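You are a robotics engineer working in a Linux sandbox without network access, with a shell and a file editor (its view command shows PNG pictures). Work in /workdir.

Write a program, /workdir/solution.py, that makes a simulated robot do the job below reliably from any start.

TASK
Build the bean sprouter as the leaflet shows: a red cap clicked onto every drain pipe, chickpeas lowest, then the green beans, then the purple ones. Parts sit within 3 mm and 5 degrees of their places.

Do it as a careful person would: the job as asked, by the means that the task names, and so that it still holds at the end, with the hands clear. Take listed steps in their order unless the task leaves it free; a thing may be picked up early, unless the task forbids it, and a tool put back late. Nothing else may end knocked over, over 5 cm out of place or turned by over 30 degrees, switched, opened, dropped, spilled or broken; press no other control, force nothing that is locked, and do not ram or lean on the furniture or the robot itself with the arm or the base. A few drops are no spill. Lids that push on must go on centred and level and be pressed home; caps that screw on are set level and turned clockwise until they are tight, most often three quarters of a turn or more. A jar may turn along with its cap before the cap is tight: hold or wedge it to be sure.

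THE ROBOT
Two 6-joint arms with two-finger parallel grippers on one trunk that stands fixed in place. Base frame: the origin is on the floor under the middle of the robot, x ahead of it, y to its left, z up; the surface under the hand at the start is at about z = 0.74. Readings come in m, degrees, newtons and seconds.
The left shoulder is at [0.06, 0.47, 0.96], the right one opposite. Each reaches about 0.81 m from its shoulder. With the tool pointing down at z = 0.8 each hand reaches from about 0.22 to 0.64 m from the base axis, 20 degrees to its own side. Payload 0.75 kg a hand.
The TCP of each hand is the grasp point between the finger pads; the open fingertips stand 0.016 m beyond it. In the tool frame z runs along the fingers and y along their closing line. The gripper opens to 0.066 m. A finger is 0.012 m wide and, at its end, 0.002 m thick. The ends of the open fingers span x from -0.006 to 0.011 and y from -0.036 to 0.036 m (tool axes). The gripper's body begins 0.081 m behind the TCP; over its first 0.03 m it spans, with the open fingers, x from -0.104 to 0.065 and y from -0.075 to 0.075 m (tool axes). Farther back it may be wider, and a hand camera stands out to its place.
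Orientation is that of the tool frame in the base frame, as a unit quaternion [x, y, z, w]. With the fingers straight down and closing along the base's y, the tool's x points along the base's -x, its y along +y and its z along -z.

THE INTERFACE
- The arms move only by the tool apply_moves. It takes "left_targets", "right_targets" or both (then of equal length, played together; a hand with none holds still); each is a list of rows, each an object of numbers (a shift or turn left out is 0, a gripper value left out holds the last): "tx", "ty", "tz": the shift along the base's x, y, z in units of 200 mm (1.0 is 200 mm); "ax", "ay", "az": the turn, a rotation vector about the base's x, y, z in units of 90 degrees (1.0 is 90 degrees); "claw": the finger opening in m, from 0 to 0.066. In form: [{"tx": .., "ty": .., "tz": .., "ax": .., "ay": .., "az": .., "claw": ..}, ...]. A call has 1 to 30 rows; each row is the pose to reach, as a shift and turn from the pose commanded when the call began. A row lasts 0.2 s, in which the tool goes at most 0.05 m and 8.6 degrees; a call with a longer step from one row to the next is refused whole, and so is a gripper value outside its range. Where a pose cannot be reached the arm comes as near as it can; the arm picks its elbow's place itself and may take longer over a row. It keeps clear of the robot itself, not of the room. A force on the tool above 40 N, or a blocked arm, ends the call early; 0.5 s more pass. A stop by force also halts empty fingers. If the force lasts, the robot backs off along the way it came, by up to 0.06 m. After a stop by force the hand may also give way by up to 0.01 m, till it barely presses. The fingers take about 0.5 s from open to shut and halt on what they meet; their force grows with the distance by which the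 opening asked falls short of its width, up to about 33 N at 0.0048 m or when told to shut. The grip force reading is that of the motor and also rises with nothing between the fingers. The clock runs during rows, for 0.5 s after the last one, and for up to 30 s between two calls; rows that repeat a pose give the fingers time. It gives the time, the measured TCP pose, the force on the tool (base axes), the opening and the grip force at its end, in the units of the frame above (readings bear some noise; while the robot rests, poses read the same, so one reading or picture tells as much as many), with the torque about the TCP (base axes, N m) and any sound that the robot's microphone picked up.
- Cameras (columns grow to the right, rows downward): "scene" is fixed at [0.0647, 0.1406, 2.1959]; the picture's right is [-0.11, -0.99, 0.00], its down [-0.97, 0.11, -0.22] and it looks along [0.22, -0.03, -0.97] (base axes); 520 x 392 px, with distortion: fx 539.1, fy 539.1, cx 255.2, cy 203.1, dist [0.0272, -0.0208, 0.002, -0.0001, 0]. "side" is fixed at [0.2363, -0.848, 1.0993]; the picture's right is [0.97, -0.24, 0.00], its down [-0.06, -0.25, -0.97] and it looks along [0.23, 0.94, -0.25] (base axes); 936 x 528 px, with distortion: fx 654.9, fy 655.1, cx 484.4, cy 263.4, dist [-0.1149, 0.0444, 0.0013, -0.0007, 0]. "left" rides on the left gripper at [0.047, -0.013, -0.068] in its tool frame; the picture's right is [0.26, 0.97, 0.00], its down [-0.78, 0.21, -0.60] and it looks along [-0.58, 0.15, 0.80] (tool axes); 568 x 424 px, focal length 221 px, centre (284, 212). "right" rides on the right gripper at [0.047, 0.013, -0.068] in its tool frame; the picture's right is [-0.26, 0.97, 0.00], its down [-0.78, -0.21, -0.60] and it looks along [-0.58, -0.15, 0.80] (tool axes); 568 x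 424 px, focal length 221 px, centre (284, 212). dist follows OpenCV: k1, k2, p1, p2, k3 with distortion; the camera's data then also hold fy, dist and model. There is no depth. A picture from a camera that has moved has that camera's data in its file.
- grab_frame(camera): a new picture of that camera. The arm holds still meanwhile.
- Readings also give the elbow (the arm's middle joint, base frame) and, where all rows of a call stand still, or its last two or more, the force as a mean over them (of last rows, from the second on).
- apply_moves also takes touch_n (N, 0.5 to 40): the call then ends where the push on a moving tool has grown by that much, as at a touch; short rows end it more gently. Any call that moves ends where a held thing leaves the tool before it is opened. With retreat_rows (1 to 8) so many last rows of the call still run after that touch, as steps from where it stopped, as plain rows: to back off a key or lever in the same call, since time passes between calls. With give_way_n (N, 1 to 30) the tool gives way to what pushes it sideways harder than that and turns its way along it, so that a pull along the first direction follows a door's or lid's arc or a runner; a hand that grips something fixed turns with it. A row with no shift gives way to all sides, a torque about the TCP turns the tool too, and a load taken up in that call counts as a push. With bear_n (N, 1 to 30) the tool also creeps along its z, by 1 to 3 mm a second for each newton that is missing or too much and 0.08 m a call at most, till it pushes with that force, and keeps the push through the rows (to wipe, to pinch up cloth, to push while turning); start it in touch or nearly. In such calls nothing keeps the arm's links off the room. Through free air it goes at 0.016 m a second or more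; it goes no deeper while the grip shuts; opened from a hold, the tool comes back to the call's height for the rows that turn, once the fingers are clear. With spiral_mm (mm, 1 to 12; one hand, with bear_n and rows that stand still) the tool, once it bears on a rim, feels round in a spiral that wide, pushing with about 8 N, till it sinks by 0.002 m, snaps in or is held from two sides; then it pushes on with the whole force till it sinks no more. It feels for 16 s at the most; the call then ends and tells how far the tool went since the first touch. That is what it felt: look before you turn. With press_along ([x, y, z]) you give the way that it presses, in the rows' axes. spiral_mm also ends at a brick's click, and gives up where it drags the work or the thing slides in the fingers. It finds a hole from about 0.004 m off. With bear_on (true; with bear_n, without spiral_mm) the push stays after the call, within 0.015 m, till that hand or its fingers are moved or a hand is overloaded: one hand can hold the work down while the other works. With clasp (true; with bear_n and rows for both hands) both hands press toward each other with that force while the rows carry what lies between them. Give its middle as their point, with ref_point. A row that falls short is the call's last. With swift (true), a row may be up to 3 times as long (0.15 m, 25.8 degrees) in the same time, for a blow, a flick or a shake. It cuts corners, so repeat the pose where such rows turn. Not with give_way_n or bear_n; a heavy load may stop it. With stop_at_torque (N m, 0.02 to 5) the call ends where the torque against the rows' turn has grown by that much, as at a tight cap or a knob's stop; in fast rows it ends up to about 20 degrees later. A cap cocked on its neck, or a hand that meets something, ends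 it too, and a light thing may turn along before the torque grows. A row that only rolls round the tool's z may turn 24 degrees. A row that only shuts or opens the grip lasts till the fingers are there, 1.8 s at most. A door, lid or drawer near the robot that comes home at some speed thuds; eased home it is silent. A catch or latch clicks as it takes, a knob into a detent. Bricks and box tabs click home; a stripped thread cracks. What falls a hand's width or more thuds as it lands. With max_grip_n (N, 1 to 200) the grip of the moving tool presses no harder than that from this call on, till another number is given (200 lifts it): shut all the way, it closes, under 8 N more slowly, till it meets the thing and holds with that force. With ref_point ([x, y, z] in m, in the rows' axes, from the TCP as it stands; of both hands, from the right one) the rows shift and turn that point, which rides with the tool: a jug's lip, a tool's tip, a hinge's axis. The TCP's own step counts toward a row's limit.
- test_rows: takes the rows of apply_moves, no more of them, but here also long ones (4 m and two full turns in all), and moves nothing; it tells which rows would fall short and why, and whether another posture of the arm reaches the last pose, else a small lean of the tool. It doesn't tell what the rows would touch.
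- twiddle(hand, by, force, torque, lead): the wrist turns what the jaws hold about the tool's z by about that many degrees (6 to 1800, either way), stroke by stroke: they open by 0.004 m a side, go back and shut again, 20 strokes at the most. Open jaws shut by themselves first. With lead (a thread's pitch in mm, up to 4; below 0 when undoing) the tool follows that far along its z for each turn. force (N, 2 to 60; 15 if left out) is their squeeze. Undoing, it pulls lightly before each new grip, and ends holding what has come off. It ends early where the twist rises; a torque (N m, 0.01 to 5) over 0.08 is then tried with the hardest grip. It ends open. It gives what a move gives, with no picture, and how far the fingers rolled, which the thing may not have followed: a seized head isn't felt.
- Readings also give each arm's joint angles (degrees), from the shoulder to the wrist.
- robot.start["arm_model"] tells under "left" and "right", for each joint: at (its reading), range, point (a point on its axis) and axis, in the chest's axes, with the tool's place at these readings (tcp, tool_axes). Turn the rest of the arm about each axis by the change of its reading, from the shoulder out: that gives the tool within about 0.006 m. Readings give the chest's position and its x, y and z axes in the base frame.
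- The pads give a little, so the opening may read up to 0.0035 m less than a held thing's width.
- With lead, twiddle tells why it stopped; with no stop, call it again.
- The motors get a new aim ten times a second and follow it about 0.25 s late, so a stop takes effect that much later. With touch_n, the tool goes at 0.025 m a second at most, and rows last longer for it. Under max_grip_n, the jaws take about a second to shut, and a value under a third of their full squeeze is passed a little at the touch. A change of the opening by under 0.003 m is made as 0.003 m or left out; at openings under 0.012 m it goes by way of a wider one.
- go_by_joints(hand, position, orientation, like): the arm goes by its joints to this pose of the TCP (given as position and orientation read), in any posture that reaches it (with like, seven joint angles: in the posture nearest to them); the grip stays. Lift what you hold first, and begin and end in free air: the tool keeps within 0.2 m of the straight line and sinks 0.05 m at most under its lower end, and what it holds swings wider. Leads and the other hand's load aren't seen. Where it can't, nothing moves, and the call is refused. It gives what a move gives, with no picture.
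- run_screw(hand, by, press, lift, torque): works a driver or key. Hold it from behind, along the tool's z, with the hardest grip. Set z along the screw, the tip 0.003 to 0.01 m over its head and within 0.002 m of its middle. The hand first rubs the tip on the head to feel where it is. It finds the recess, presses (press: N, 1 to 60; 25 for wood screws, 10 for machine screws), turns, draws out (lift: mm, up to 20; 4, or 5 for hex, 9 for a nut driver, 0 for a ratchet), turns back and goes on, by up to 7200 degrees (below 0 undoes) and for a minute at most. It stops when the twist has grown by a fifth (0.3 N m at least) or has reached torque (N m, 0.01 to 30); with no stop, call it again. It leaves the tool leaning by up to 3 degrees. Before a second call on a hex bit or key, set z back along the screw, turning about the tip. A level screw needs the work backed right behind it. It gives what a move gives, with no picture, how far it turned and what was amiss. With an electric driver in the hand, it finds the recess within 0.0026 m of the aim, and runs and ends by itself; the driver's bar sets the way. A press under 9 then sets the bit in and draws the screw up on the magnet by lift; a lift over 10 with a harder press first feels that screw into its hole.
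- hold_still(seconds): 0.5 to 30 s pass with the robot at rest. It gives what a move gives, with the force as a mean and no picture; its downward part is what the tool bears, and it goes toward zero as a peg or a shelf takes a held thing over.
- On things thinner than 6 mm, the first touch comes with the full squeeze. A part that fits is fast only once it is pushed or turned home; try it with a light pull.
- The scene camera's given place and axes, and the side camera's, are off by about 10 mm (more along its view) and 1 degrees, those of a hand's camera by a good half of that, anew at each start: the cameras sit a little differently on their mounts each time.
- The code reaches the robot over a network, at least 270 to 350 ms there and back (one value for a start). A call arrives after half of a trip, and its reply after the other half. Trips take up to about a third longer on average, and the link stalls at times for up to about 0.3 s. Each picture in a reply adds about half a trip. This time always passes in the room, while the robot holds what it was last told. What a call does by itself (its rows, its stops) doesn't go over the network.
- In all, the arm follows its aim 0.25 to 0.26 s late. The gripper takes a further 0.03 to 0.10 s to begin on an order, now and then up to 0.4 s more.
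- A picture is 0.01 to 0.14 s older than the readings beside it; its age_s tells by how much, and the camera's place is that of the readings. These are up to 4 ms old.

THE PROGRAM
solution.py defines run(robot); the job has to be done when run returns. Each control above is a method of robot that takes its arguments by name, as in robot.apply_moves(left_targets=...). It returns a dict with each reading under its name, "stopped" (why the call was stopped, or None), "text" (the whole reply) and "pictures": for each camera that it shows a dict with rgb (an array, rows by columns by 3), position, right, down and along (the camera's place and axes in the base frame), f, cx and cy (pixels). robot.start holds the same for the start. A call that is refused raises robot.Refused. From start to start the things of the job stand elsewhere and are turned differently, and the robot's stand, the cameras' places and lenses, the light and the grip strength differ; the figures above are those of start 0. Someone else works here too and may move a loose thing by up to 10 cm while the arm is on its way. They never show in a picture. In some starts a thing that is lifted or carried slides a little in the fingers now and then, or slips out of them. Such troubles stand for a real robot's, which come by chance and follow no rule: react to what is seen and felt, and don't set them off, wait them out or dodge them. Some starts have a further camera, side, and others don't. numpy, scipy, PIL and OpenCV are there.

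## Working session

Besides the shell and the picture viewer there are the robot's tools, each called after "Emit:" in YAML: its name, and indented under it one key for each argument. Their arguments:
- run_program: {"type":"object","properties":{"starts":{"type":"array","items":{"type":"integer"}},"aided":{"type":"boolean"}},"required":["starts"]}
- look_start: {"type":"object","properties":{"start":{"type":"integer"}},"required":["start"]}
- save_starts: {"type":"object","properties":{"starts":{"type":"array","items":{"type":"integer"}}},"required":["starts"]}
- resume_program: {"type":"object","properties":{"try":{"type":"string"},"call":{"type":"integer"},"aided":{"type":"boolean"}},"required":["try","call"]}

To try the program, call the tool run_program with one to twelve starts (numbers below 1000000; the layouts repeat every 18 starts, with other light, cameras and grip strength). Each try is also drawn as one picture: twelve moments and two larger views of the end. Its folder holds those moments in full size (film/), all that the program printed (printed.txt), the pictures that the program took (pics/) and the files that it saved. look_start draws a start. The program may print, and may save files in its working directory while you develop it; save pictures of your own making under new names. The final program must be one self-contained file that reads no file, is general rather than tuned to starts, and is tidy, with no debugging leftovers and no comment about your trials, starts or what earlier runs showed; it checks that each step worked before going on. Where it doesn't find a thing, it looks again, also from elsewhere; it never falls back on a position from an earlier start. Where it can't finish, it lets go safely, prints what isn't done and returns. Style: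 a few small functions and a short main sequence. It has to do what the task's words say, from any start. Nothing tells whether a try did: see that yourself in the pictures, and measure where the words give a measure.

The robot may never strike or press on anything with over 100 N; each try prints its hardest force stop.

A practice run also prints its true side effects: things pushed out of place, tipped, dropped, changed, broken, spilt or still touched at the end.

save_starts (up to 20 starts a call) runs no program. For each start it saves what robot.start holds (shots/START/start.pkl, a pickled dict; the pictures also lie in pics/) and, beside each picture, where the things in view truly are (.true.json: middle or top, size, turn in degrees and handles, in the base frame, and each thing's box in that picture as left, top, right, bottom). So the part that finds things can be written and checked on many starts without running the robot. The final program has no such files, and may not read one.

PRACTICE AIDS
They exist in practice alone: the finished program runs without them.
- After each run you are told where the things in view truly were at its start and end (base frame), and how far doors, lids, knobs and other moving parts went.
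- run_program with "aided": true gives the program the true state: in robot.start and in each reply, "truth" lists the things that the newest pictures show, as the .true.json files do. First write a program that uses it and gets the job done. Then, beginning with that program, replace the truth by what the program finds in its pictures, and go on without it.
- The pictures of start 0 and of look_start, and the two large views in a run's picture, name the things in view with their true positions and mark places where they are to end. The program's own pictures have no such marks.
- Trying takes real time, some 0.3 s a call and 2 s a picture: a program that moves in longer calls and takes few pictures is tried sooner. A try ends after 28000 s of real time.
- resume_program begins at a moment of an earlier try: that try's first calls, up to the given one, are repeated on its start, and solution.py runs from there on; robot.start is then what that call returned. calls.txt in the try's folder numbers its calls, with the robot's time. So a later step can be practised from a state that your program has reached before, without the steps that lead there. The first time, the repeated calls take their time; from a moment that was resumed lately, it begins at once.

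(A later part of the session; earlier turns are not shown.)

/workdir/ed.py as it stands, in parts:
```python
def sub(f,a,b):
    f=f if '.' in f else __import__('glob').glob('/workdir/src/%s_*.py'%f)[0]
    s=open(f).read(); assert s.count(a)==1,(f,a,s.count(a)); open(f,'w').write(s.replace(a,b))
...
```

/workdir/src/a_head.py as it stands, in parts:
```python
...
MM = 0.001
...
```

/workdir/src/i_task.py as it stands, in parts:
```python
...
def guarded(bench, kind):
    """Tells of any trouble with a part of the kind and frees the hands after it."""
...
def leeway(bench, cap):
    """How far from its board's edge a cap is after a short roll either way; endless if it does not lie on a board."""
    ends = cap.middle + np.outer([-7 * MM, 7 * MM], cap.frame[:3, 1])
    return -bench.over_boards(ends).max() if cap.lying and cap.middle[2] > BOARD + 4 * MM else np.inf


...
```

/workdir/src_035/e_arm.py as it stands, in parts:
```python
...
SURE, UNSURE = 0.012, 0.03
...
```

View /workdir/runs/036_start231/film.png

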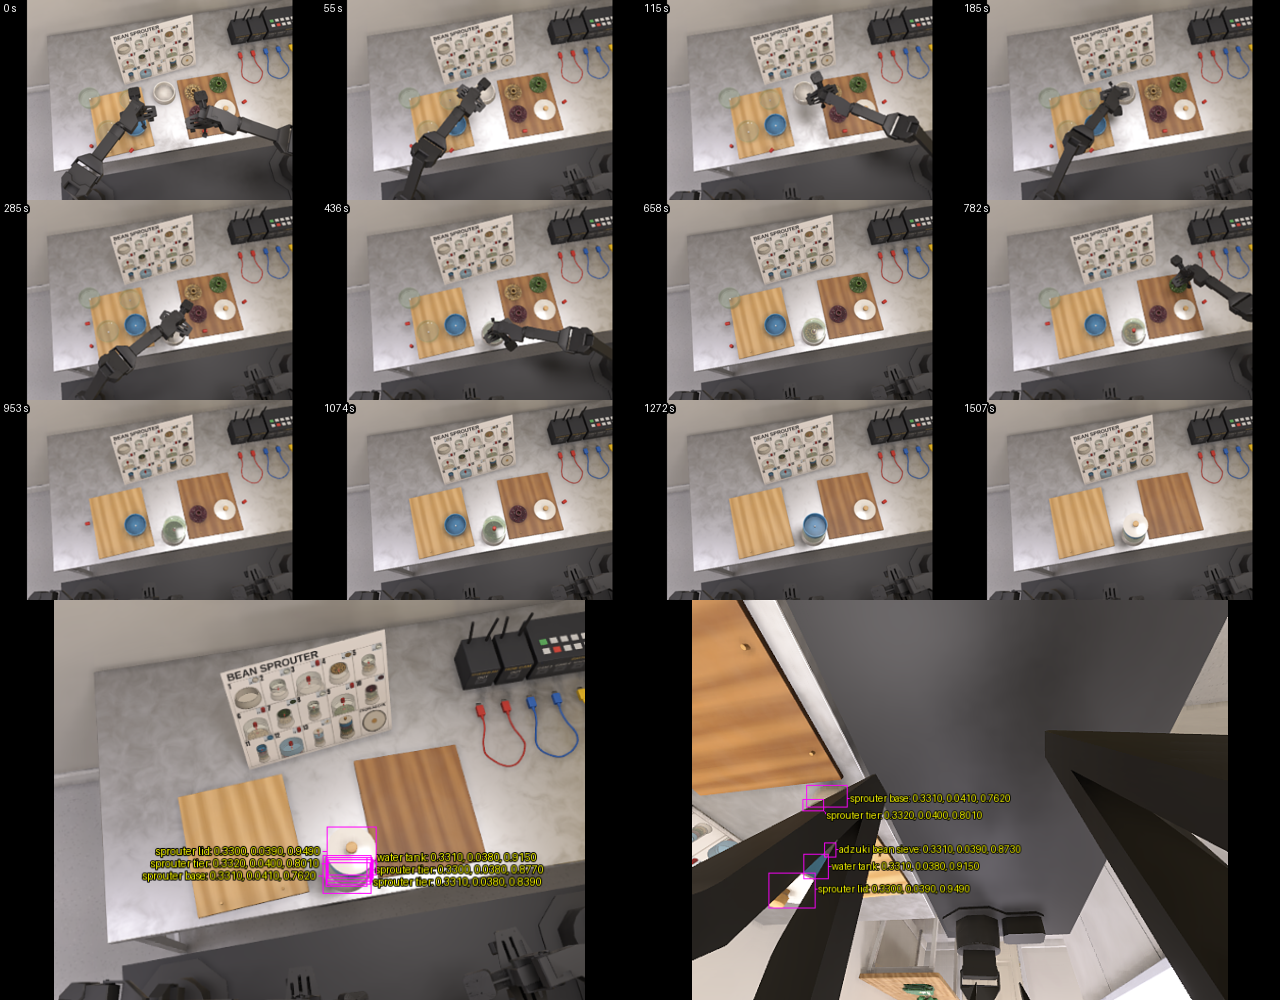

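```bash
cd /workdir; ls runs/036_start231 runs/036_start231/film; cat shots/0/pics/000_scene.true.json | head -c 1500
```

```text
runs/036_start231:
calls.txt
film
film.png
log.pkl
pics
printed.txt
solution.py
trace.txt

runs/036_start231/film:
00_0s.png
01_55s.png
02_115s.png
03_185s.png
04_285s.png
05_436s.png
06_658s.png
07_782s.png
08_953s.png
09_1074s.png
10_1272s.png
11_1507s.png
{"time_s": 0.0, "things": [{"name": "sprouter base", "centre": [0.481, 0.062, 0.762], "size": [0.124, 0.124, 0.045], "yaw": -106.0, "tilt": 0, "foot_top_z": [0.74, 0.785], "box": [249, 140, 293, 185]}, {"name": "sprouter tier", "centre": [0.608, 0.437, 0.774], "size": [0.112, 0.112, 0.044], "yaw": -146.0, "tilt": 0, "foot_top_z": [0.752, 0.796], "box": [111, 110, 154, 153]}, {"name": "chickpea sieve", "centre": [0.557, -0.108, 0.766], "size": [0.095, 0.095, 0.028], "yaw": -90.0, "tilt": 0, "foot_top_z": [0.752, 0.78], "box": [310, 113, 340, 146]}, {"name": "sprouter tier", "centre": [0.543, 0.249, 0.774], "size": [0.112, 0.112, 0.044], "yaw": -99.0, "tilt": 0, "foot_top_z": [0.752, 0.796], "box": [181, 129, 223, 155]}, {"name": "mung bean sieve", "centre": [0.599, -0.272, 0.766], "size": [0.095, 0.095, 0.028], "yaw": -14.0, "tilt": 0, "foot_top_z": [0.752, 0.78], "box": [366, 93, 400, 125]}, {"name": "sprouter tier", "centre": [0.422, 0.414, 0.774], "size": [0.112, 0.112, 0.044], "yaw": -99.0, "tilt": 0, "foot_top_z": [0.752, 0.796], "box": [123, 173, 164, 215]}, {"name": "adzuki bean sieve", "centre": [0.412, -0.108, 0.766], "size": [0.095, 0.095, 0.028], "yaw": -90.0, "tilt": 0, "foot_top_z": [0.752, 0.78], "box": [319, 165, 348, 196]}, {"name": "water tank", "centre": [0.399, 0.271, 0.774], "size": [0.112, 0.112, 0.044], "yaw": -99.0, "tilt": 0, "foot_top_z": [0.752, 0.796], "box": [178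, 186, 219, 218]}, {"name": "sprouter lid", "centre": [0.431, -0.287, 0.77], "size": [0.
```

```bash
cd /workdir && export OMP_NUM_THREADS=1 OPENBLAS_NUM_THREADS=1 && cp -r src src_036 && cat ed.py && python3 - <<'E'
from ed import sub
sub('e','''        """Corrects the tool's pose until it rests near the goal; its height matters less."""''','''        """Corrects the tool's pose until it rests near the goal (its height matters less) or on something."""''')
sub('e','''            if max(miss) < within:
''','''            if max(miss) < within or self.reply[self.side + "_force"][2] > TOUCH:
''')
sub('e','''SURE, UNSURE = 0.012, 0.03
''','''SURE, UNSURE = 0.012, 0.03
TOUCH = 7
''')
sub('i','''    for cap in sorted(caps, key=lambda cap: leeway(bench, cap)):
        with guarded(bench, "cap"):
            if leeway(bench, cap) < 5 * MM:
''','''    for cap in 2 * sorted(caps, key=lambda cap: leeway(bench, cap)):
        with guarded(bench, "cap"):
            if cap in bench.loose and leeway(bench, cap) < 5 * MM:
''')
E
grep -n "_force" sim.py fake.py | head; cat allq.sh; cat src/a_head.py
```

```text
def sub(f,a,b):
    f=f if '.' in f else __import__('glob').glob('/workdir/src/%s_*.py'%f)[0]
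    s=open(f).read(); assert s.count(a)==1,(f,a,s.count(a)); open(f,'w').write(s.replace(a,b))
def cut(f,a,b,new):
    p=f if '.' in f else __import__('glob').glob('/workdir/src/%s_*.py'%f)[0]; s=open(p).read(); i=s.index(a); j=s.index(b,i) if b else len(s); open(p,'w').write(s[:i]+new+s[j:])
#!/bin/bash
export OMP_NUM_THREADS=1 OPENBLAS_NUM_THREADS=1
for s in "$@"; do for k in $(seq 0 17); do echo $k $s; done; done | xargs -P2 -L1 sh -c 'timeout 200 python3 sim.py $0 $1 > v/sim_$0_$1.txt 2>&1 || echo TIMEOUT >> v/sim_$0_$1.txt'
for s in "$@"; do for k in $(seq 0 17); do f=v/sim_${k}_$s.txt; [ $(wc -l < $f) -gt 1 ] && { echo "== $k $s"; sort $f | uniq -c | cut -c1-170 | head -5; }; done; done
for s in "$@"; do cat v/sim_*_$s.txt; done | grep -o "calls [0-9]*" | sort | cut -c7- | tr '\n' ' '
"""Builds the bean sprouter in the leaflet's order.

The scene camera finds the parts roughly. Each arm then learns its own errors by looking at them from many sides,
and measures every part from close by: before it is taken, in the fingers, and once it is in its place.
Lying caps are first stood on their mouths. A cap counts as done when it is heard to click.
"""
from contextlib import contextmanager, suppress
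from dataclasses import dataclass, replace

import cv2
import numpy as np
from numpy.linalg import inv
from scipy import ndimage
from scipy.optimize import least_squares
from scipy.signal import fftconvolve
from scipy.spatial.transform import Rotation

MM = 0.001
DEG = np.pi / 180
X, Y, Z = np.eye(3)
SKEW = np.pad(np.cross(np.eye(3), np.eye(3)[:, None]), ((0, 0), (0, 1), (0, 1)))
TABLE, BOARD = 0.740, 0.752


class Failed(Exception):
    """A step that did not work out."""


class Turned(Failed):
    """A second look shows a part to lie another way round, so that the grasp has to be planned anew."""


# ---------------------------------------------------------------- geometry

def norm(vector):
    return np.sqrt(np.einsum("...i,...i", vector, vector))


def unit(vector):
    return vector / (norm(vector)[..., None] + 1e-30)


def angle(a, b):
    return np.arctan2(norm(np.cross(a, b)), (a * b).sum(-1))


def shift(vector):
    """Poses (4 x 4) that shift by the given vectors."""
    pose = np.tile(np.eye(4), np.shape(vector)[:-1] + (1, 1))
    pose[..., :3, 3] = vector
    return pose


def turn(vector):
    """Poses that turn by the given rotation vectors."""
    by = norm(vector)[..., None, None]
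    skew = np.tensordot(unit(np.asarray(vector)), SKEW, 1)
    return np.eye(4) + np.sin(by) * skew + (1 - np.cos(by)) * skew @ skew


def spin(axis, by):
    return turn(np.multiply.outer(by, axis))


def swing(a, b):
    """The smallest turn that takes direction a to direction b."""
    axis = np.cross(a, b)
    return spin(unit(axis) if norm(axis) > 1e-9 else X, angle(a, b))


def rotvec(pose):
    return Rotation.from_matrix(pose[..., :3, :3]).as_rotvec()


def origin(pose):
    return pose[..., :3, 3]


def carry(pose, points):
    """The points, moved by one pose or by each of many."""
    offset = origin(pose)[..., None, :] if pose.ndim > 2 else origin(pose)
    return points @ np.swapaxes(pose[..., :3, :3], -1, -2) + offset


def product(*sets):
    """Every way of chaining one pose of each set."""
    poses = np.eye(4)[None]
    for more in sets:
        poses = (poses[:, None] @ np.reshape(more, (-1, 4, 4))).reshape(-1, 4, 4)
    return poses


def ring(count):
    return spin(Z, np.arange(count) * 2 * np.pi / count)


# ---------------------------------------------------------------- the parts

@dataclass
class Shape:
    """A round part in mm: circles (r, z) that show as edges, solid rings (r0, r1, z0, z1)
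    and discs (r, z) with their tint (the logarithms of red and of blue over green)."""
    radius: float
    height: float
    circles: tuple
    solids: tuple
    tints: tuple = ()
    clear: bool = False
    rough: bool = False

    @property
    def contrast(self):
        return 3.0 if self.clear else 8.0


WHITE, WOOD = (0.01, -0.03), (0.22, -0.33)
RIMS = (56, 44), (53, 44), (56, 6.4), (53, 11.2), (48.7, 8.3), (48.6, 4.3)
WALLS = (53, 56, 7, 44), (49, 52, 0, 8), (0, 52, 0, 3), (0, 4, 0, 18)
PIPE_TOP, CAP_TOP = (3.4, 18), (6, 28)
SIEVE = 47.5, 28, ((46.3, 8), (47.9, 8), (48, 1), (15.1, 28), (10.4, 28)), ((0, 47.5, 0, 7), (0, 15, 0, 28))
SHAPES = {
    "tank": Shape(56, 44, (*RIMS, PIPE_TOP), WALLS, ((45, 20, (-0.42, 0.25)),)),
    "green sieve": Shape(*SIEVE, ((45, 10, (-0.18, -0.44)),), rough=True),
    "purple sieve": Shape(*SIEVE, ((45, 10, (0.37, 0.06)),), rough=True),
    "lid": Shape(57, 36, ((57.4, 9), (13, 35)), ((0, 57, 6, 9), (0, 13, 22, 35)), ((55, 9, WHITE), (11, 35, WOOD))),
    "base": Shape(62, 45, ((57, 45), (53, 45), (53, 6), (62, 0)), ((53, 57, 0, 45),), ((45, 20, WHITE),)),
    "chickpea sieve": Shape(*SIEVE, ((45, 10, (0.17, -0.33)),), rough=True),
    "tier": Shape(56, 44, (*RIMS, (52, 6), PIPE_TOP), WALLS, clear=True),
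    "cap": Shape(9, 24, ((9, 0), (9, 21), (6, 24)), ((0, 9, 0, 24),)),
}
BOWLS = "base", "tier", "tank"
SIEVES = "chickpea sieve", "green sieve", "purple sieve"


@dataclass(eq=False)
class Part:
    """A part's place: the middle of its foot (a cap's mouth) and its axis from there up."""
    kind: str
    foot: np.ndarray
    axis: np.ndarray
    quality: float = 0.0
    capped: bool = False

    @property
    def shape(self):
        shape = SHAPES[self.kind]
        return replace(shape, circles=shape.circles[:-1] + (CAP_TOP,)) if self.capped else shape

    @property
    def top(self):
        return self.foot + self.axis * self.shape.height * MM

    @property
    def middle(self):
        return (self.foot + self.top) / 2

    @property
    def lean(self):
        return angle(self.axis, Z)

    @property
    def lying(self):
        return 30 * DEG < self.lean < 150 * DEG

    @property
    def frame(self):
        """A pose at the foot with z along the axis and y level."""
        return shift(self.foot) @ spin(Z, np.arctan2(self.axis[1], self.axis[0])) @ spin(Y, self.lean)

    def moved(self, pose):
        return replace(self, foot=carry(pose, self.foot), axis=pose[:3, :3] @ self.axis)

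    def onto(self, other):
        """The smallest move that takes this part to another's place."""
        return shift(other.middle) @ swing(self.axis, other.axis) @ shift(-self.middle)

    def outline(self, count):
        """Points on the part's circles, and the circles' directions there."""
        out = (swing(Z, self.axis) @ ring(count))[:, :3, 0]
        points = [self.foot + (r * out + z * self.axis) * MM for r, z in self.shape.circles]
        return np.array(points), np.cross(self.axis, out)

    def hides(self, points, eye):
        """Which of the points lie behind the part's opaque rings, as seen from the eye."""
        axes = self.frame[:3, :3]
        start = (points - self.foot) @ axes / MM
        ray = (eye - points) @ axes / MM
        flat = ray[..., :2] / np.maximum(ray[..., 2:], 1e-6)
        nearest = start[..., 2] - (start[..., :2] * flat).sum(-1) / ((flat ** 2).sum(-1) + 1e-9)
        hidden = np.zeros(nearest.shape, bool)
        for r0, r1, z0, z1 in () if self.shape.clear else self.shape.solids:
            low = np.maximum(start[..., 2] + 1.0, z0)
            at = [norm(start[..., :2] + flat * (z - start[..., 2])[..., None])
                  for z in (low, np.full_like(low, z1), np.clip(nearest, low, z1))]
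            hidden |= (low < z1) & (at[2] < r1 - 0.1) & (np.maximum(at[0], at[1]) > r0 + 0.1)
        return hidden

    def distance(self, points):
        """How far the points are from the part, at the least."""
        local = (points - self.foot) / MM
        z = local @ self.axis
        r = norm(local - z[..., None] * self.axis)
        return MM * np.min([np.maximum(np.maximum(r - r1, r0 - r if r0 else -r1), np.maximum(z - z1, z0 - z))
                            for r0, r1, z0, z1 in self.shape.solids], 0)
```

```bash
cd /workdir && cat src/f_plan.py src/g_look.py
```

```text
# ---------------------------------------------------------------- planning

LEAFLET, TRUNK = 0.67, (0.175, 0.84)
CLUTTER = BOARD + 0.044
LIFT = 0.06
WORST = 7.0
PEGS = np.array([[-0.145, 0.08, 0], [-0.145, -0.08, 0]])


def block(counts, near, far):
    """Points that fill a block between two rectangles (z, x0, x1, y0, y1), in mm."""
    u, v, w = (share.ravel() for share in np.meshgrid(*(np.linspace(0, 1, n) for n in counts)))
    z, x0, x1, y0, y1 = (np.array(near) + w[:, None] * np.subtract(far, near)).T
    return np.c_[x0 + u * (x1 - x0), y0 + v * (y1 - y0), z] * MM


FINGER = np.r_[block((3, 2, 10), (16, -6, 6, 0, 2), (-42, -27, 27, 0, 26)),
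               block((3, 2, 2), (-57, -27, 27, 0, 30), (-72, -27, 27, 0, 30))]
BODY = np.r_[block((4, 8, 2), (-72, -22, 22, -75, 75), (-98, -33, 33, -75, 75)),
             block((2, 4, 2), (-70, 45, 65, -30, 30), (-95, 45, 65, -30, 30)),
             block((5, 3, 2), (-95, -105, -35, -22, 22), (-138, -112, -35, -22, 22)),
             block((3, 3, 4), (-125, -40, 40, -40, 40), (-235, -40, 40, -40, 40))]


def hand_points(opening, held=None):
    """The hand and what it holds as points in the tool frame, each with the room it needs."""
    finger = FINGER + opening / 2 * Y
    points = np.r_[finger, finger * [1, -1, 1], BODY]
    room = np.interp(-points[:, 2], [-TIP, 0.07], [1 * MM, 8 * MM])
    if held:
        rim = held.outline(16)[0].reshape(-1, 3)
        return np.r_[points, rim], np.r_[room, np.full(len(rim), 5 * MM)]
    return points, room


def outside(board, points):
    """How far the points lie outside a board's outline, seen from above."""
    return (abs(carry(inv(board), points)[..., :2]) - BOARD_HALF).max(-1)


class Bench:
    """The arms, and what is known to stand on the table: boards, loose parts and the stack.
    The base stands at `anchor`, and the play between the bowls lets the stack's top be off by `sway`.
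    Within a step, `attempt` counts the fresh starts, `snags` are places that the hand did not get to,
    and `visited` is whether a part went over the stack."""

    def __init__(self, robot):
        self.robot, self.arms = robot, [Arm(robot, "left"), Arm(robot, "right")]
        self.scene_flaws = np.zeros(6)
        self.boards, self.loose, self.stack = [], [], []
        self.anchor, self.sway = np.zeros((2, 3))
        self.attempt, self.snags, self.visited = 0, [], False

    @property
    def pegs(self):
        return np.concatenate([carry(board, PEGS) for board in self.boards]) * [1, 1, 0] + (BOARD + 4 * MM) * Z

    @property
    def middle(self):
        """The point between the boards."""
        return origin(np.mean(self.boards, 0))

    @property
    def front(self):
        """Where the boards begin; the table's edge is not much nearer."""
        return self.middle[0] - BOARD_HALF[0]

    @property
    def bowl(self):
        """The uppermost bowl of the stack."""
        return [part for part in self.stack if part.kind in BOWLS][-1]

    def nearest(self, part):
        return min(self.arms, key=lambda arm: arm.reach(part.foot))

    def other(self, arm):
        return self.arms[arm is self.arms[0]]

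    def on_stack(self, part):
        return norm((part.foot - self.bowl.foot)[:2]) < 0.06

    def over_boards(self, points):
        return np.min([outside(board, points) for board in self.boards], 0)

    def level(self, points):
        return np.where(self.over_boards(points) < 0, BOARD, TABLE)

    def under(self, point):
        """The larger parts over or in which a point lies, the stack's top last."""
        return [part for part in self.loose + self.stack
                if part.kind != "cap" and norm((point - part.foot)[:2]) < (part.shape.radius - 4) * MM]

    def levels(self, point):
        """The levels on which a small thing at the point may rest."""
        if self.under(point):
            return self.under(point)[-1].foot[2] + np.array([4, 11]) * MM
        return [TABLE, BOARD] if abs(self.over_boards(point)) < 15 * MM else [self.level(point)]

    def likely(self, points):
        """How likely the job's things are at the points: on or between the boards, or not far off."""
        away = np.minimum(self.over_boards(points), outside(shift(self.middle), points)).clip(0)
        return np.exp(-(away / 0.15) ** 2 - ((points[..., 0] - self.middle[0]).clip(0) / 0.23) ** 12)

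    def behind_stack(self, view, points, room=0.03):
        """Whether the stack covers the points in a picture, or comes within some room of them."""
        covered = [norm((points - view.on_level(view.project(part.top), BOARD))[..., :2]) for part in self.stack]
        return np.min(covered + [norm(points) + 1], 0) < SHAPES["base"].radius * MM + room

    def gaps(self, points, skip=None, floor=TABLE):
        """The points' distances from the furniture (the first four rows) and from the parts near them."""
        x, y, z = np.moveaxis(points, -1, 0)
        gaps = [z - floor, np.maximum(self.over_boards(points), z - BOARD),
                LEAFLET + (z - TABLE) / 2 - x, np.maximum(x - TRUNK[0], z - TRUNK[1])]
        for part in self.loose + self.stack:
            near = (z < part.top[2] + 0.06) & (abs(x - part.foot[0]) < 0.11) & (abs(y - part.foot[1]) < 0.11)
            if part is not skip and near.any():
                gaps.append(np.full_like(z, 0.1))
                gaps[-1][near] = part.distance(points[near])
        return np.array(gaps)

    def crowding(self, poses, hand, skip=None, floor=TABLE):
        """A cost for the hand coming close to things at each pose, endless where it touches."""
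        points = carry(poses, hand[0])
        gaps = (self.gaps(points, skip, floor) - hand[1]).min(-1)
        tips = points[:, hand[0][:, 2] > 0]
        pegs = norm(tips[:, :, None] - self.pegs).min((1, 2)) - 9 * MM
        edges = np.where(tips[..., 2] < BOARD, self.over_boards(tips), 1).min(1) - 6 * MM
        near = np.exp(-np.r_[gaps[2:].clip(0), [1.5 * pegs, edges.clip(-6 * MM)]] / (6 * MM)).sum(0)
        near += sum(1.5 * (norm(tips - snag).min(1) < 4 * MM) for snag in self.snags)
        return np.where(gaps.min(0) > 0, near, np.inf)


def strain(arm, poses, lift=LIFT):
    """A cost for the arm nearing its joints' limits at the poses or above them, endless well beyond the limits."""
    room = np.minimum(slack(arm.solve(poses)), slack(arm.solve(shift(lift * Z) @ poses)))
    return np.select([room > 0, room > -2 * DEG], [np.exp(-abs(room) / (8 * DEG)), WORST], np.inf)


def choose(arm, bench, poses, costs, hand, skip=None, floor=TABLE, limit=WORST):
    """The least cost and its pose among those that the arm reaches from above, touching nothing."""
    lowest = (poses[:, 2, :3] @ hand[0].T - hand[1]).min(1) + poses[:, 2, 3]
    costs = costs + strain(arm, poses, LIFT * (floor == TABLE)) + 0.05 * norm(arm.solve(poses) - arm.joints)
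    costs[lowest < np.maximum(floor, bench.level(origin(poses)))] = np.inf
    order, best = np.argsort(costs), (np.inf, None)
    for batch in np.array_split(order, len(order) // 20 + 1)[:60]:
        if costs[batch[0]] >= limit:
            break
        totals = costs[batch] + bench.crowding(poses[batch], hand, skip, floor)
        if totals.min() < limit:
            limit, _ = best = totals.min(), poses[batch[totals.argmin()]]
    return best


def swing_over(arm, bench, goal):
    """Swings the hand to the joint angles, as high over the things as the way needs."""
    points, room = hand_points(arm.claw, arm.held)
    ends = arm.tool(np.array([arm.joints, goal]))
    for rise in np.arange(0, 0.3, 0.02):
        high = shift(np.outer(ends[:, 2, 3].min() + rise - ends[:, 2, 3], Z).clip(0)) @ ends
        high = arm.solve(high).clip(LOWEST, HIGHEST)
        gaps = bench.gaps(carry(arm.tool(np.linspace(*high, 30)), points), floor=CLUTTER) - room
        if np.delete(gaps, 2, 0).min() > arm.doubt:
            break
    path = np.r_[np.linspace(arm.joints, high[0], 3)[1:], np.linspace(high[1], goal, 3)]
    path = path[abs(np.diff(np.r_[[arm.joints], path], axis=0)).max(1) > 1e-6]
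    if len(path):
        arm.follow(path)


def put_away(arm, bench):
    """Opens the hand and takes it up and out of the way."""
    if not arm.parked:
        arm.claw = OPEN
        swing_over(arm, bench, arm.home)
        arm.park()


def travel(arm, bench, goal):
    """Takes the hand to a pose while the other arm is out of the way."""
    if goal is None:
        raise Failed(f"the {arm.side} arm has no way to get there")
    put_away(bench.other(arm), bench)
    swing_over(arm, bench, arm.solve(goal))


def downward(tilts):
    """Turns of the tool: fingers down, then tilted about their closing line."""
    return spin(Y, np.pi - np.array(tilts) * DEG)


LOOKS = product(ring(24), downward([-20, 0, 15, 30]))


def viewpoint(arm, bench, part, turns, costs, distance=0.16):
    """A pose with one of the given turns from which the hand's camera sees the part well."""
    view, lens = arm.views[bool(arm.held)], arm.lens(arm.flaws)
    across = flat_grid((-0.9, -0.7), (0.91, 0.3), 0.15).reshape(-1, 3)
    spots = carry(lens, np.concatenate([unit(across + Z) * distance * more for more in (1, 1.25, 1.6)]))
    far = np.repeat([0, 0.3, 0.8], len(across)) + 0.3 * np.tile(norm(across + 0.3 * Y), 3)
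    poses = product(shift(part.middle), turns, shift(-spots))
    costs = np.add.outer(costs, far).ravel()
    fine = slack(arm.solve(poses)) > 0
    poses, costs = poses[fine], costs[fine]
    if not len(poses):
        return None
    rim = part.outline(12)[0][:2].reshape(-1, 3)
    rim = part.middle + (rim - part.middle) * (1 + 10 / part.shape.radius)
    local = carry(inv(poses), rim)
    seen = view.sees(view.pixels(carry(inv(lens), local)))
    if arm.held:
        seen &= ~arm.held.hides(local, origin(lens))
    eyes = origin(poses @ lens)
    for other in bench.loose + bench.stack:
        if other is not part and norm(other.foot - part.foot) < 0.15:
            seen &= ~other.hides(part.top[None], eyes[:, None])
    slant = angle(eyes - part.middle, Z)
    costs = costs + 4 * (1 - seen.mean(1)) + (slant / (50 * DEG)) ** 4
    points, room = hand_points(arm.claw, arm.held)
    return choose(arm, bench, poses, costs, (points, room + arm.doubt), floor=CLUTTER)[1]


# ---------------------------------------------------------------- looking and calibrating

FLAWS = np.r_[[3 * DEG] * 6, [6 * MM] * 3, [0.6 * DEG] * 3, [10 * MM] * 3]
SCENE_FLAWS = np.r_[[12 * MM] * 3, [1 * DEG] * 3]
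ATTITUDES = ((0, 0), (0, 25), (-80, 0), (80, 0), (40, 30), (-40, 30),
             (130, 15), (-130, 15), (0, -20), (0, 0), (60, 15), (-60, 15))


def displacement(flaws):
    return shift(flaws[:3]) @ turn(flaws[3:])


def scene_view(bench):
    """A picture from the scene camera with both arms out of it."""
    for arm in bench.arms:
        put_away(arm, bench)
    picture = bench.robot.grab_frame(camera="scene")["pictures"]["scene"]
    return View(picture, camera_pose(picture) @ displacement(bench.scene_flaws)).balanced()


def sighting_misfit(arm, flaws, places, sightings):
    """How far the marks' places and upright axes are from where the arm saw them, in their usual errors."""
    marks, joints, ends = (np.array(column) for column in zip(*sightings))
    cameras = arm.camera(joints, flaws)
    middles, axes = np.einsum("nij,nkj->kni", cameras[:, :3, :3], ends)
    off = np.c_[(middles + origin(cameras) - places[marks]) / (0.6 * MM), axes[:, :2] / (0.5 * DEG)]
    return off * 0.16 / norm(ends[:, :1])


def adjust(bench, scene, spotted, places, sightings):
    """Fits the flaws of both arms and of the scene camera to the sightings; gives the marks' places."""
    usual = np.r_[FLAWS, FLAWS, SCENE_FLAWS, [50 * MM, 50 * MM, 1.5 * MM] * len(places)]

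    def unpack(values):
        left, right, camera, moves = np.split(values * usual, [15, 30, 36])
        return (left, right), camera, spotted + moves.reshape(-1, 3)

    def misfit(values):
        flaws, camera, places = unpack(values)
        offs = [scene.pixels(carry(inv(scene.pose @ displacement(camera)), places)) - scene.project(spotted)]
        offs += [sighting_misfit(arm, own, places, sightings[arm])
                 for arm, own in zip(bench.arms, flaws) if sightings[arm]]
        offs = [off / (1 + (off ** 2).mean(1, keepdims=True) / 4) ** 0.3 for off in offs]
        return np.concatenate([off.ravel() for off in offs] + [values])

    start = np.concatenate([arm.flaws for arm in bench.arms] + [bench.scene_flaws, (places - spotted).ravel()])
    flaws, bench.scene_flaws, places = unpack(least_squares(misfit, start / usual, ftol=1e-4).x)
    bench.arms[0].flaws, bench.arms[1].flaws = flaws
    return places


def sight(arm, bench, mark, attitude, within):
    """Fits a mark from a pose near the given yaw and tilt; gives the fit in the camera's frame, or None."""
    ahead = mark.foot - arm.shoulder
    wanted = spin(Z, np.arctan2(ahead[1], ahead[0]) + attitude[0] * DEG) @ downward(attitude[1])
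    travel(arm, bench, viewpoint(arm, bench, mark, LOOKS, 1.5 * norm(rotvec(LOOKS @ inv(wanted))), 0.17))
    view = arm.look()
    fit = find_round(view, mark, within, 6 * DEG)
    return fit.moved(inv(view.pose)) if fit.quality > GOOD else None


def calibrate(bench, scene):
    """Looks at opaque round parts from many sides to learn where the hands truly are; gives the parts it went by."""
    marks = [part for part in bench.loose if part.shape.tints]
    places = spotted = np.array([mark.middle for mark in marks])
    sightings = {arm: [] for arm in bench.arms}
    for arm, seen in sightings.items():
        near = np.argsort([arm.reach(mark.foot) - 0.2 * (mark.kind == "base") for mark in marks])[:3]
        for index, attitude in zip(np.resize(near, 30), ATTITUDES * 2):
            mark = marks[index].moved(shift(places[index] - spotted[index]))
            with suppress(Failed):
                fit = len(seen) < len(ATTITUDES) and sight(arm, bench, mark, attitude, 0.02 + 0.06 / (1 + len(seen)))
                if fit:
                    seen.append((index, arm.joints, [fit.middle, fit.axis]))
                    places = adjust(bench, scene, spotted, places, sightings)
        if len(seen) < 6 or np.percentile(norm(sighting_misfit(arm, arm.flaws, places, seen)[:, :3]), 70) > 4:
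            raise Failed(f"the {arm.side} camera's sightings are too few or do not agree")
        arm.doubt = SURE
    return [marks[index] for seen in sightings.values() for index, _, _ in seen]


def refit(arm, bench, part, within, lean, least=GOOD):
    """Fits the part in a new picture from where the hand is; tells whether it is there."""
    view = arm.look()
    if part.kind == "cap":
        fit = find_cap(view, part, within + 10 * MM, bench.levels(part.middle))
    elif within > 0.01:
        fit = find_round(view, part, within, lean)
    else:
        fit = fit_round(view, part, (within, 2 * MM + 25 * MM * lean, lean))
    if fit is None or fit.quality < least:
        return False
    part.foot, part.axis, part.quality = fit.foot, fit.axis, fit.quality
    return True


def locate(bench, part, within, arm=None, lean=7 * DEG, least=GOOD):
    """Looks at the part with a hand's camera, if need be from several sides; tells whether it is there.
    Each new attempt at a step begins from another side."""
    arm, side = arm or bench.nearest(part), spin(Z, 2.4 * bench.attempt)[:3, 0]
    arm.claw = arm.claw if arm.held else OPEN
    costs = 0.3 * (angle(LOOKS[:, :3, 2], -Z) + (bench.attempt > 0) * angle(LOOKS[:, :3, 0], side))
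    for distance in (0.13, 0.16) if part.kind == "cap" else (0.16, 0.2):
        travel(arm, bench, viewpoint(arm, bench, part, LOOKS, costs, distance))
        if refit(arm, bench, part, within, lean, least):
            return True
        costs = costs + (norm(rotvec(LOOKS @ inv(arm.pose))) < 60 * DEG)
    return False
```

```bash
cd /workdir && export OMP_NUM_THREADS=1 OPENBLAS_NUM_THREADS=1 && grep -n "gripper_width" sim.py fake.py | cut -c1-260
```

```text
(no output)
```

```bash
cd /workdir && cat sim.py | cut -c1-240
```

```text
"""kinematic dry run with perfect vision: python3 sim.py layout [seed] [-v]"""
exec(open('dev.py').read()); LOG.append({})
def world(k,rng):
    T=json.load(open(f'shots/{k}/pics/000_scene.true.json'))['things']
    more=json.load(open(f'shots/{k+18}/pics/000_scene.true.json'))['things']+sum([load(d)['log'][0]['truth'] for d in glob.glob('runs/013_*') if int(d.split('start')[1])%18==k],[])
    for t in more:
        if not any(u['name']==t['name'] and np.allclose(u['centre'],t['centre'],atol=.01) for u in T): T.append(t)
    boards=[shift(t['centre'])@spin(Z,(t['yaw']+90)*DEG) for t in T if 'board' in t['name']]; parts=[]
    for t in T:
        if t['name'] in NAMES:
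            if t['name']=='siphon cap': t['yaw']=rng.uniform(0,360); t.setdefault('tilt',90)
            p=tpart(t)
            while p.kind=='cap' and p.middle[2]<.755 and min(outside(b,p.outline(16)[0]).min() for b in boards)<-.0005: t['yaw']=rng.uniform(0,360); p=tpart(t)
            if p.kind=='tier' and t.get('tilt',0)>3: a=(spin(Z,70*DEG)@spin(Y,t['tilt']*DEG))[:3,2]; p=Part('tier',p.middle-a*.022,a)
            parts.append(p)
    if len(sys.argv)>2 and int(sys.argv[2])>=10:
        m=origin(np.mean(boards,0)); rng=np.random.default_rng(int(sys.argv[2])*100+k); parts=[p for p in parts if p.kind!='cap']
        for p in parts:
            old=p.foot
            for _ in range(20):
                p.foot=old+np.r_[rng.uniform(-.02,.02,2),0]
                if p.lean<.01 and all(norm((p.foot-q.foot)[:2])>(p.shape.radius+q.shape.radius+12)*MM for q in parts if q is not p) and (min(outside(b,p.foot) for b in boards)<-.03 or p.kind=='base' and min(outside(b,p.foot) for b in boards
                p.foot=old
        while sum(p.kind=='cap' for p in parts)<4:
            side=1 if sum(p.kind=='cap' for p in parts)<2 else -1
            c=m+[rng.uniform(-.2,-.11) if rng.random()<.7 else rng.uniform(-.1,.11),side*rng.uniform(.13,.42),0]; u=rng.random(); a=Z if u<.12 else -Z if u<.16 else spin(Z,rng.uniform(0,7))[:3,0]
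            e=min(outside(b,c) for b in boards); c[2]=(BOARD if e<0 else TABLE)+(.012 if a[2] else .009); p=Part('cap',c-a*.012,a); O=p.outline(16)[0].reshape(-1,3)
            if (e<-.004 or min(outside(b,O).min() for b in boards)>0) and min(q.distance(O).min() for q in parts)>.02 and min(norm((O[:,None]-carry(b,PEGS))[...,:2]).min() for b in boards)>.004 and min(norm((c-carry(b,PEGS))[...,:2]).min() 
    return boards,parts
class Rob:
    class Refused(Exception): pass
    def __init__(s,k): s.start=pickle.load(open(f'shots/{k}/start.pkl','rb')); s.r=dict(s.start); s.n=0; s.t=0; s.P={h:shift(s.start[h+'_position'])@turn(Rotation.from_quat(s.start[h+'_orientation']).as_rotvec()) for h in('left','right')}; 
    def rep(s):
        s.n+=1; s.t+=.85
        for h in s.P: s.r[h+'_position']=origin(s.P[h]).tolist(); s.r[h+'_orientation']=Rotation.from_matrix(s.P[h][:3,:3]).as_quat().tolist()
        return dict(s.r,heard='snap' if any(f.name=='press' for f in traceback.extract_stack()) else '')
    def go_by_joints(s,hand,position,orientation,like): s.P[hand]=shift(position)@turn(Rotation.from_quat(orientation).as_rotvec()); return s.rep()
    def apply_moves(s,**kw):
        for h in s.P:
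            if h+'_targets' in kw:
                P0=s.P[h].copy(); arm=[a for a in B.arms if a.side==h][0]; assert len(kw[h+'_targets'])<=30
                for r in kw[h+'_targets']:
                    P=turn(np.array([r['ax'],r['ay'],r['az']])*90*DEG)@P0; P[:3,3]=origin(P0)+.2*np.array([r['tx'],r['ty'],r['tz']]); d=inv(s.P[h])@P
                    assert norm(origin(d))<.05 and norm(rotvec(d))<8.6*DEG; s.P[h]=P; s.t+=.2
                    if norm(origin(d))>.014:
                        g=B.gaps(carry(P,hand_points(arm.claw,arm.held)[0])).min(1)
                        if g.min()<.006: print('  close',s.n,h,g.argmin(),g.min()/MM,[f.name for f in traceback.extract_stack()[-12:] if f.name!='g'][-7:-3])
                    if slack(backward(shift(-arm.shoulder)@P))<-4*DEG: print('  limit',backward(shift(-arm.shoulder)@P)/DEG)
        return s.rep()
    def grab_frame(s,camera): s.n+=1; s.t+=2.4; return dict(pictures=s.start['pictures'])
STIFFNESS*=1e3
def softness(q): return 0*q,0*q
k=int(sys.argv[1]); rng=np.random.default_rng(int(sys.argv[2]) if len(sys.argv)>2 else 0); rob=Rob(k); B=Bench(rob); B.boards,B.loose=world(k,rng); NOTES=[]
def say(*a):
    if '-v' in sys.argv: print(*a)
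    if 'plan' in a[0]: NOTES.append('%s:%s%s/%.1f'%(a[1][:3],a[3] and a[3][0],a[4] and a[4][5:],a[2]))
def dump(r): pass
def refit(arm,bench,p,w,lean,least=0):
    arm.look()
    if any(f.name=='find_on_stack' for f in traceback.extract_stack()) and p.kind!=bench.bowl.kind: return False
    if p.kind=='cap' and p.foot[2]<.775:
        m=p.middle; p.axis=Z if p.lean<30*DEG else -Z if p.lean>150*DEG else unit(p.axis*[1,1,0]); m[2]=bench.level(m)+(.012 if p.axis[2] else .009); p.foot=m-p.axis*.012
    return True
def measure_held(arm,v,d): return arm.held.moved(arm.pose)
def gripping(arm): return arm.held is not None
def fit_round(view,g,*a): LAST[0]=g; return replace(g,quality=1)
def scene_view(bench):
    for arm in bench.arms: put_away(arm,bench)
    v=copy.copy(B.arms[0].views[0]); v.joints=None; return v
def spot_parts(view,bench,kinds): return list(bench.loose)
for a in B.arms: a.park(); a.doubt=.012
if '-i' in sys.argv: raise SystemExit
t0=time.time()
try:
    for kind in STEPS:
        if any(p.kind==kind for p in B.loose): add(B,kind)
        else: print('missing',kind); B.stack.append(seat_for(B,kind))
        if kind=='base': NOTES.append('['); secure_caps(B); NOTES.append(']')
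except Failed as e: print('FAILED',e)
print(k,'site',B.stack[0].foot[:2]/MM,'calls',rob.n,'time %.0f cpu %.0f'%(rob.t,time.time()-t0),' '.join(NOTES))
```

```bash
cd /workdir && export OMP_NUM_THREADS=1 OPENBLAS_NUM_THREADS=1 && time ./allq.sh 0; echo; cat v/sim_16_0.txt v/sim_1_0.txt | cut -c1-330
```

```text
461 461 462 466 468 469 471 474 474 475 475 475 481 481 484 488 491 508 
16 site [315.  50.] calls 471 time 1292 cpu 32 [ cap:l20/5.7 cap:NoneNone/7.0 ] tie:l0/0.3 cap:r28/2.2 cap:NoneNone/7.0 cap:r10/0.7 chi:r10/0.8 tie:l0/0.3 cap:r28/3.3 cap:NoneNone/7.0 cap:r10/0.8 gre:r10/0.7 tie:l0/0.2 cap:l28/1.6 cap:NoneNone/7.0 cap:l0/0.5 pur:r10/0.7 tan:l0/0.2 cap:l0/0.6 lid:r20/0.5
1 site [325.  45.] calls 461 time 1274 cpu 29 [ cap:l28/1.7 cap:NoneNone/7.0 cap:l20/2.7 cap:NoneNone/7.0 cap:r28/1.5 cap:NoneNone/7.0 ] tie:l0/0.3 cap:r28/2.5 cap:NoneNone/7.0 cap:r10/0.7 chi:r10/1.1 tie:l0/0.3 cap:r10/0.8 gre:r10/0.7 tie:l11/0.2 cap:l0/0.8 pur:r10/0.8 tan:l0/0.2 cap:l0/0.6 lid:r20/0.5
real	5m8.551s
user	9m31.566s
sys	0m26.121s
```

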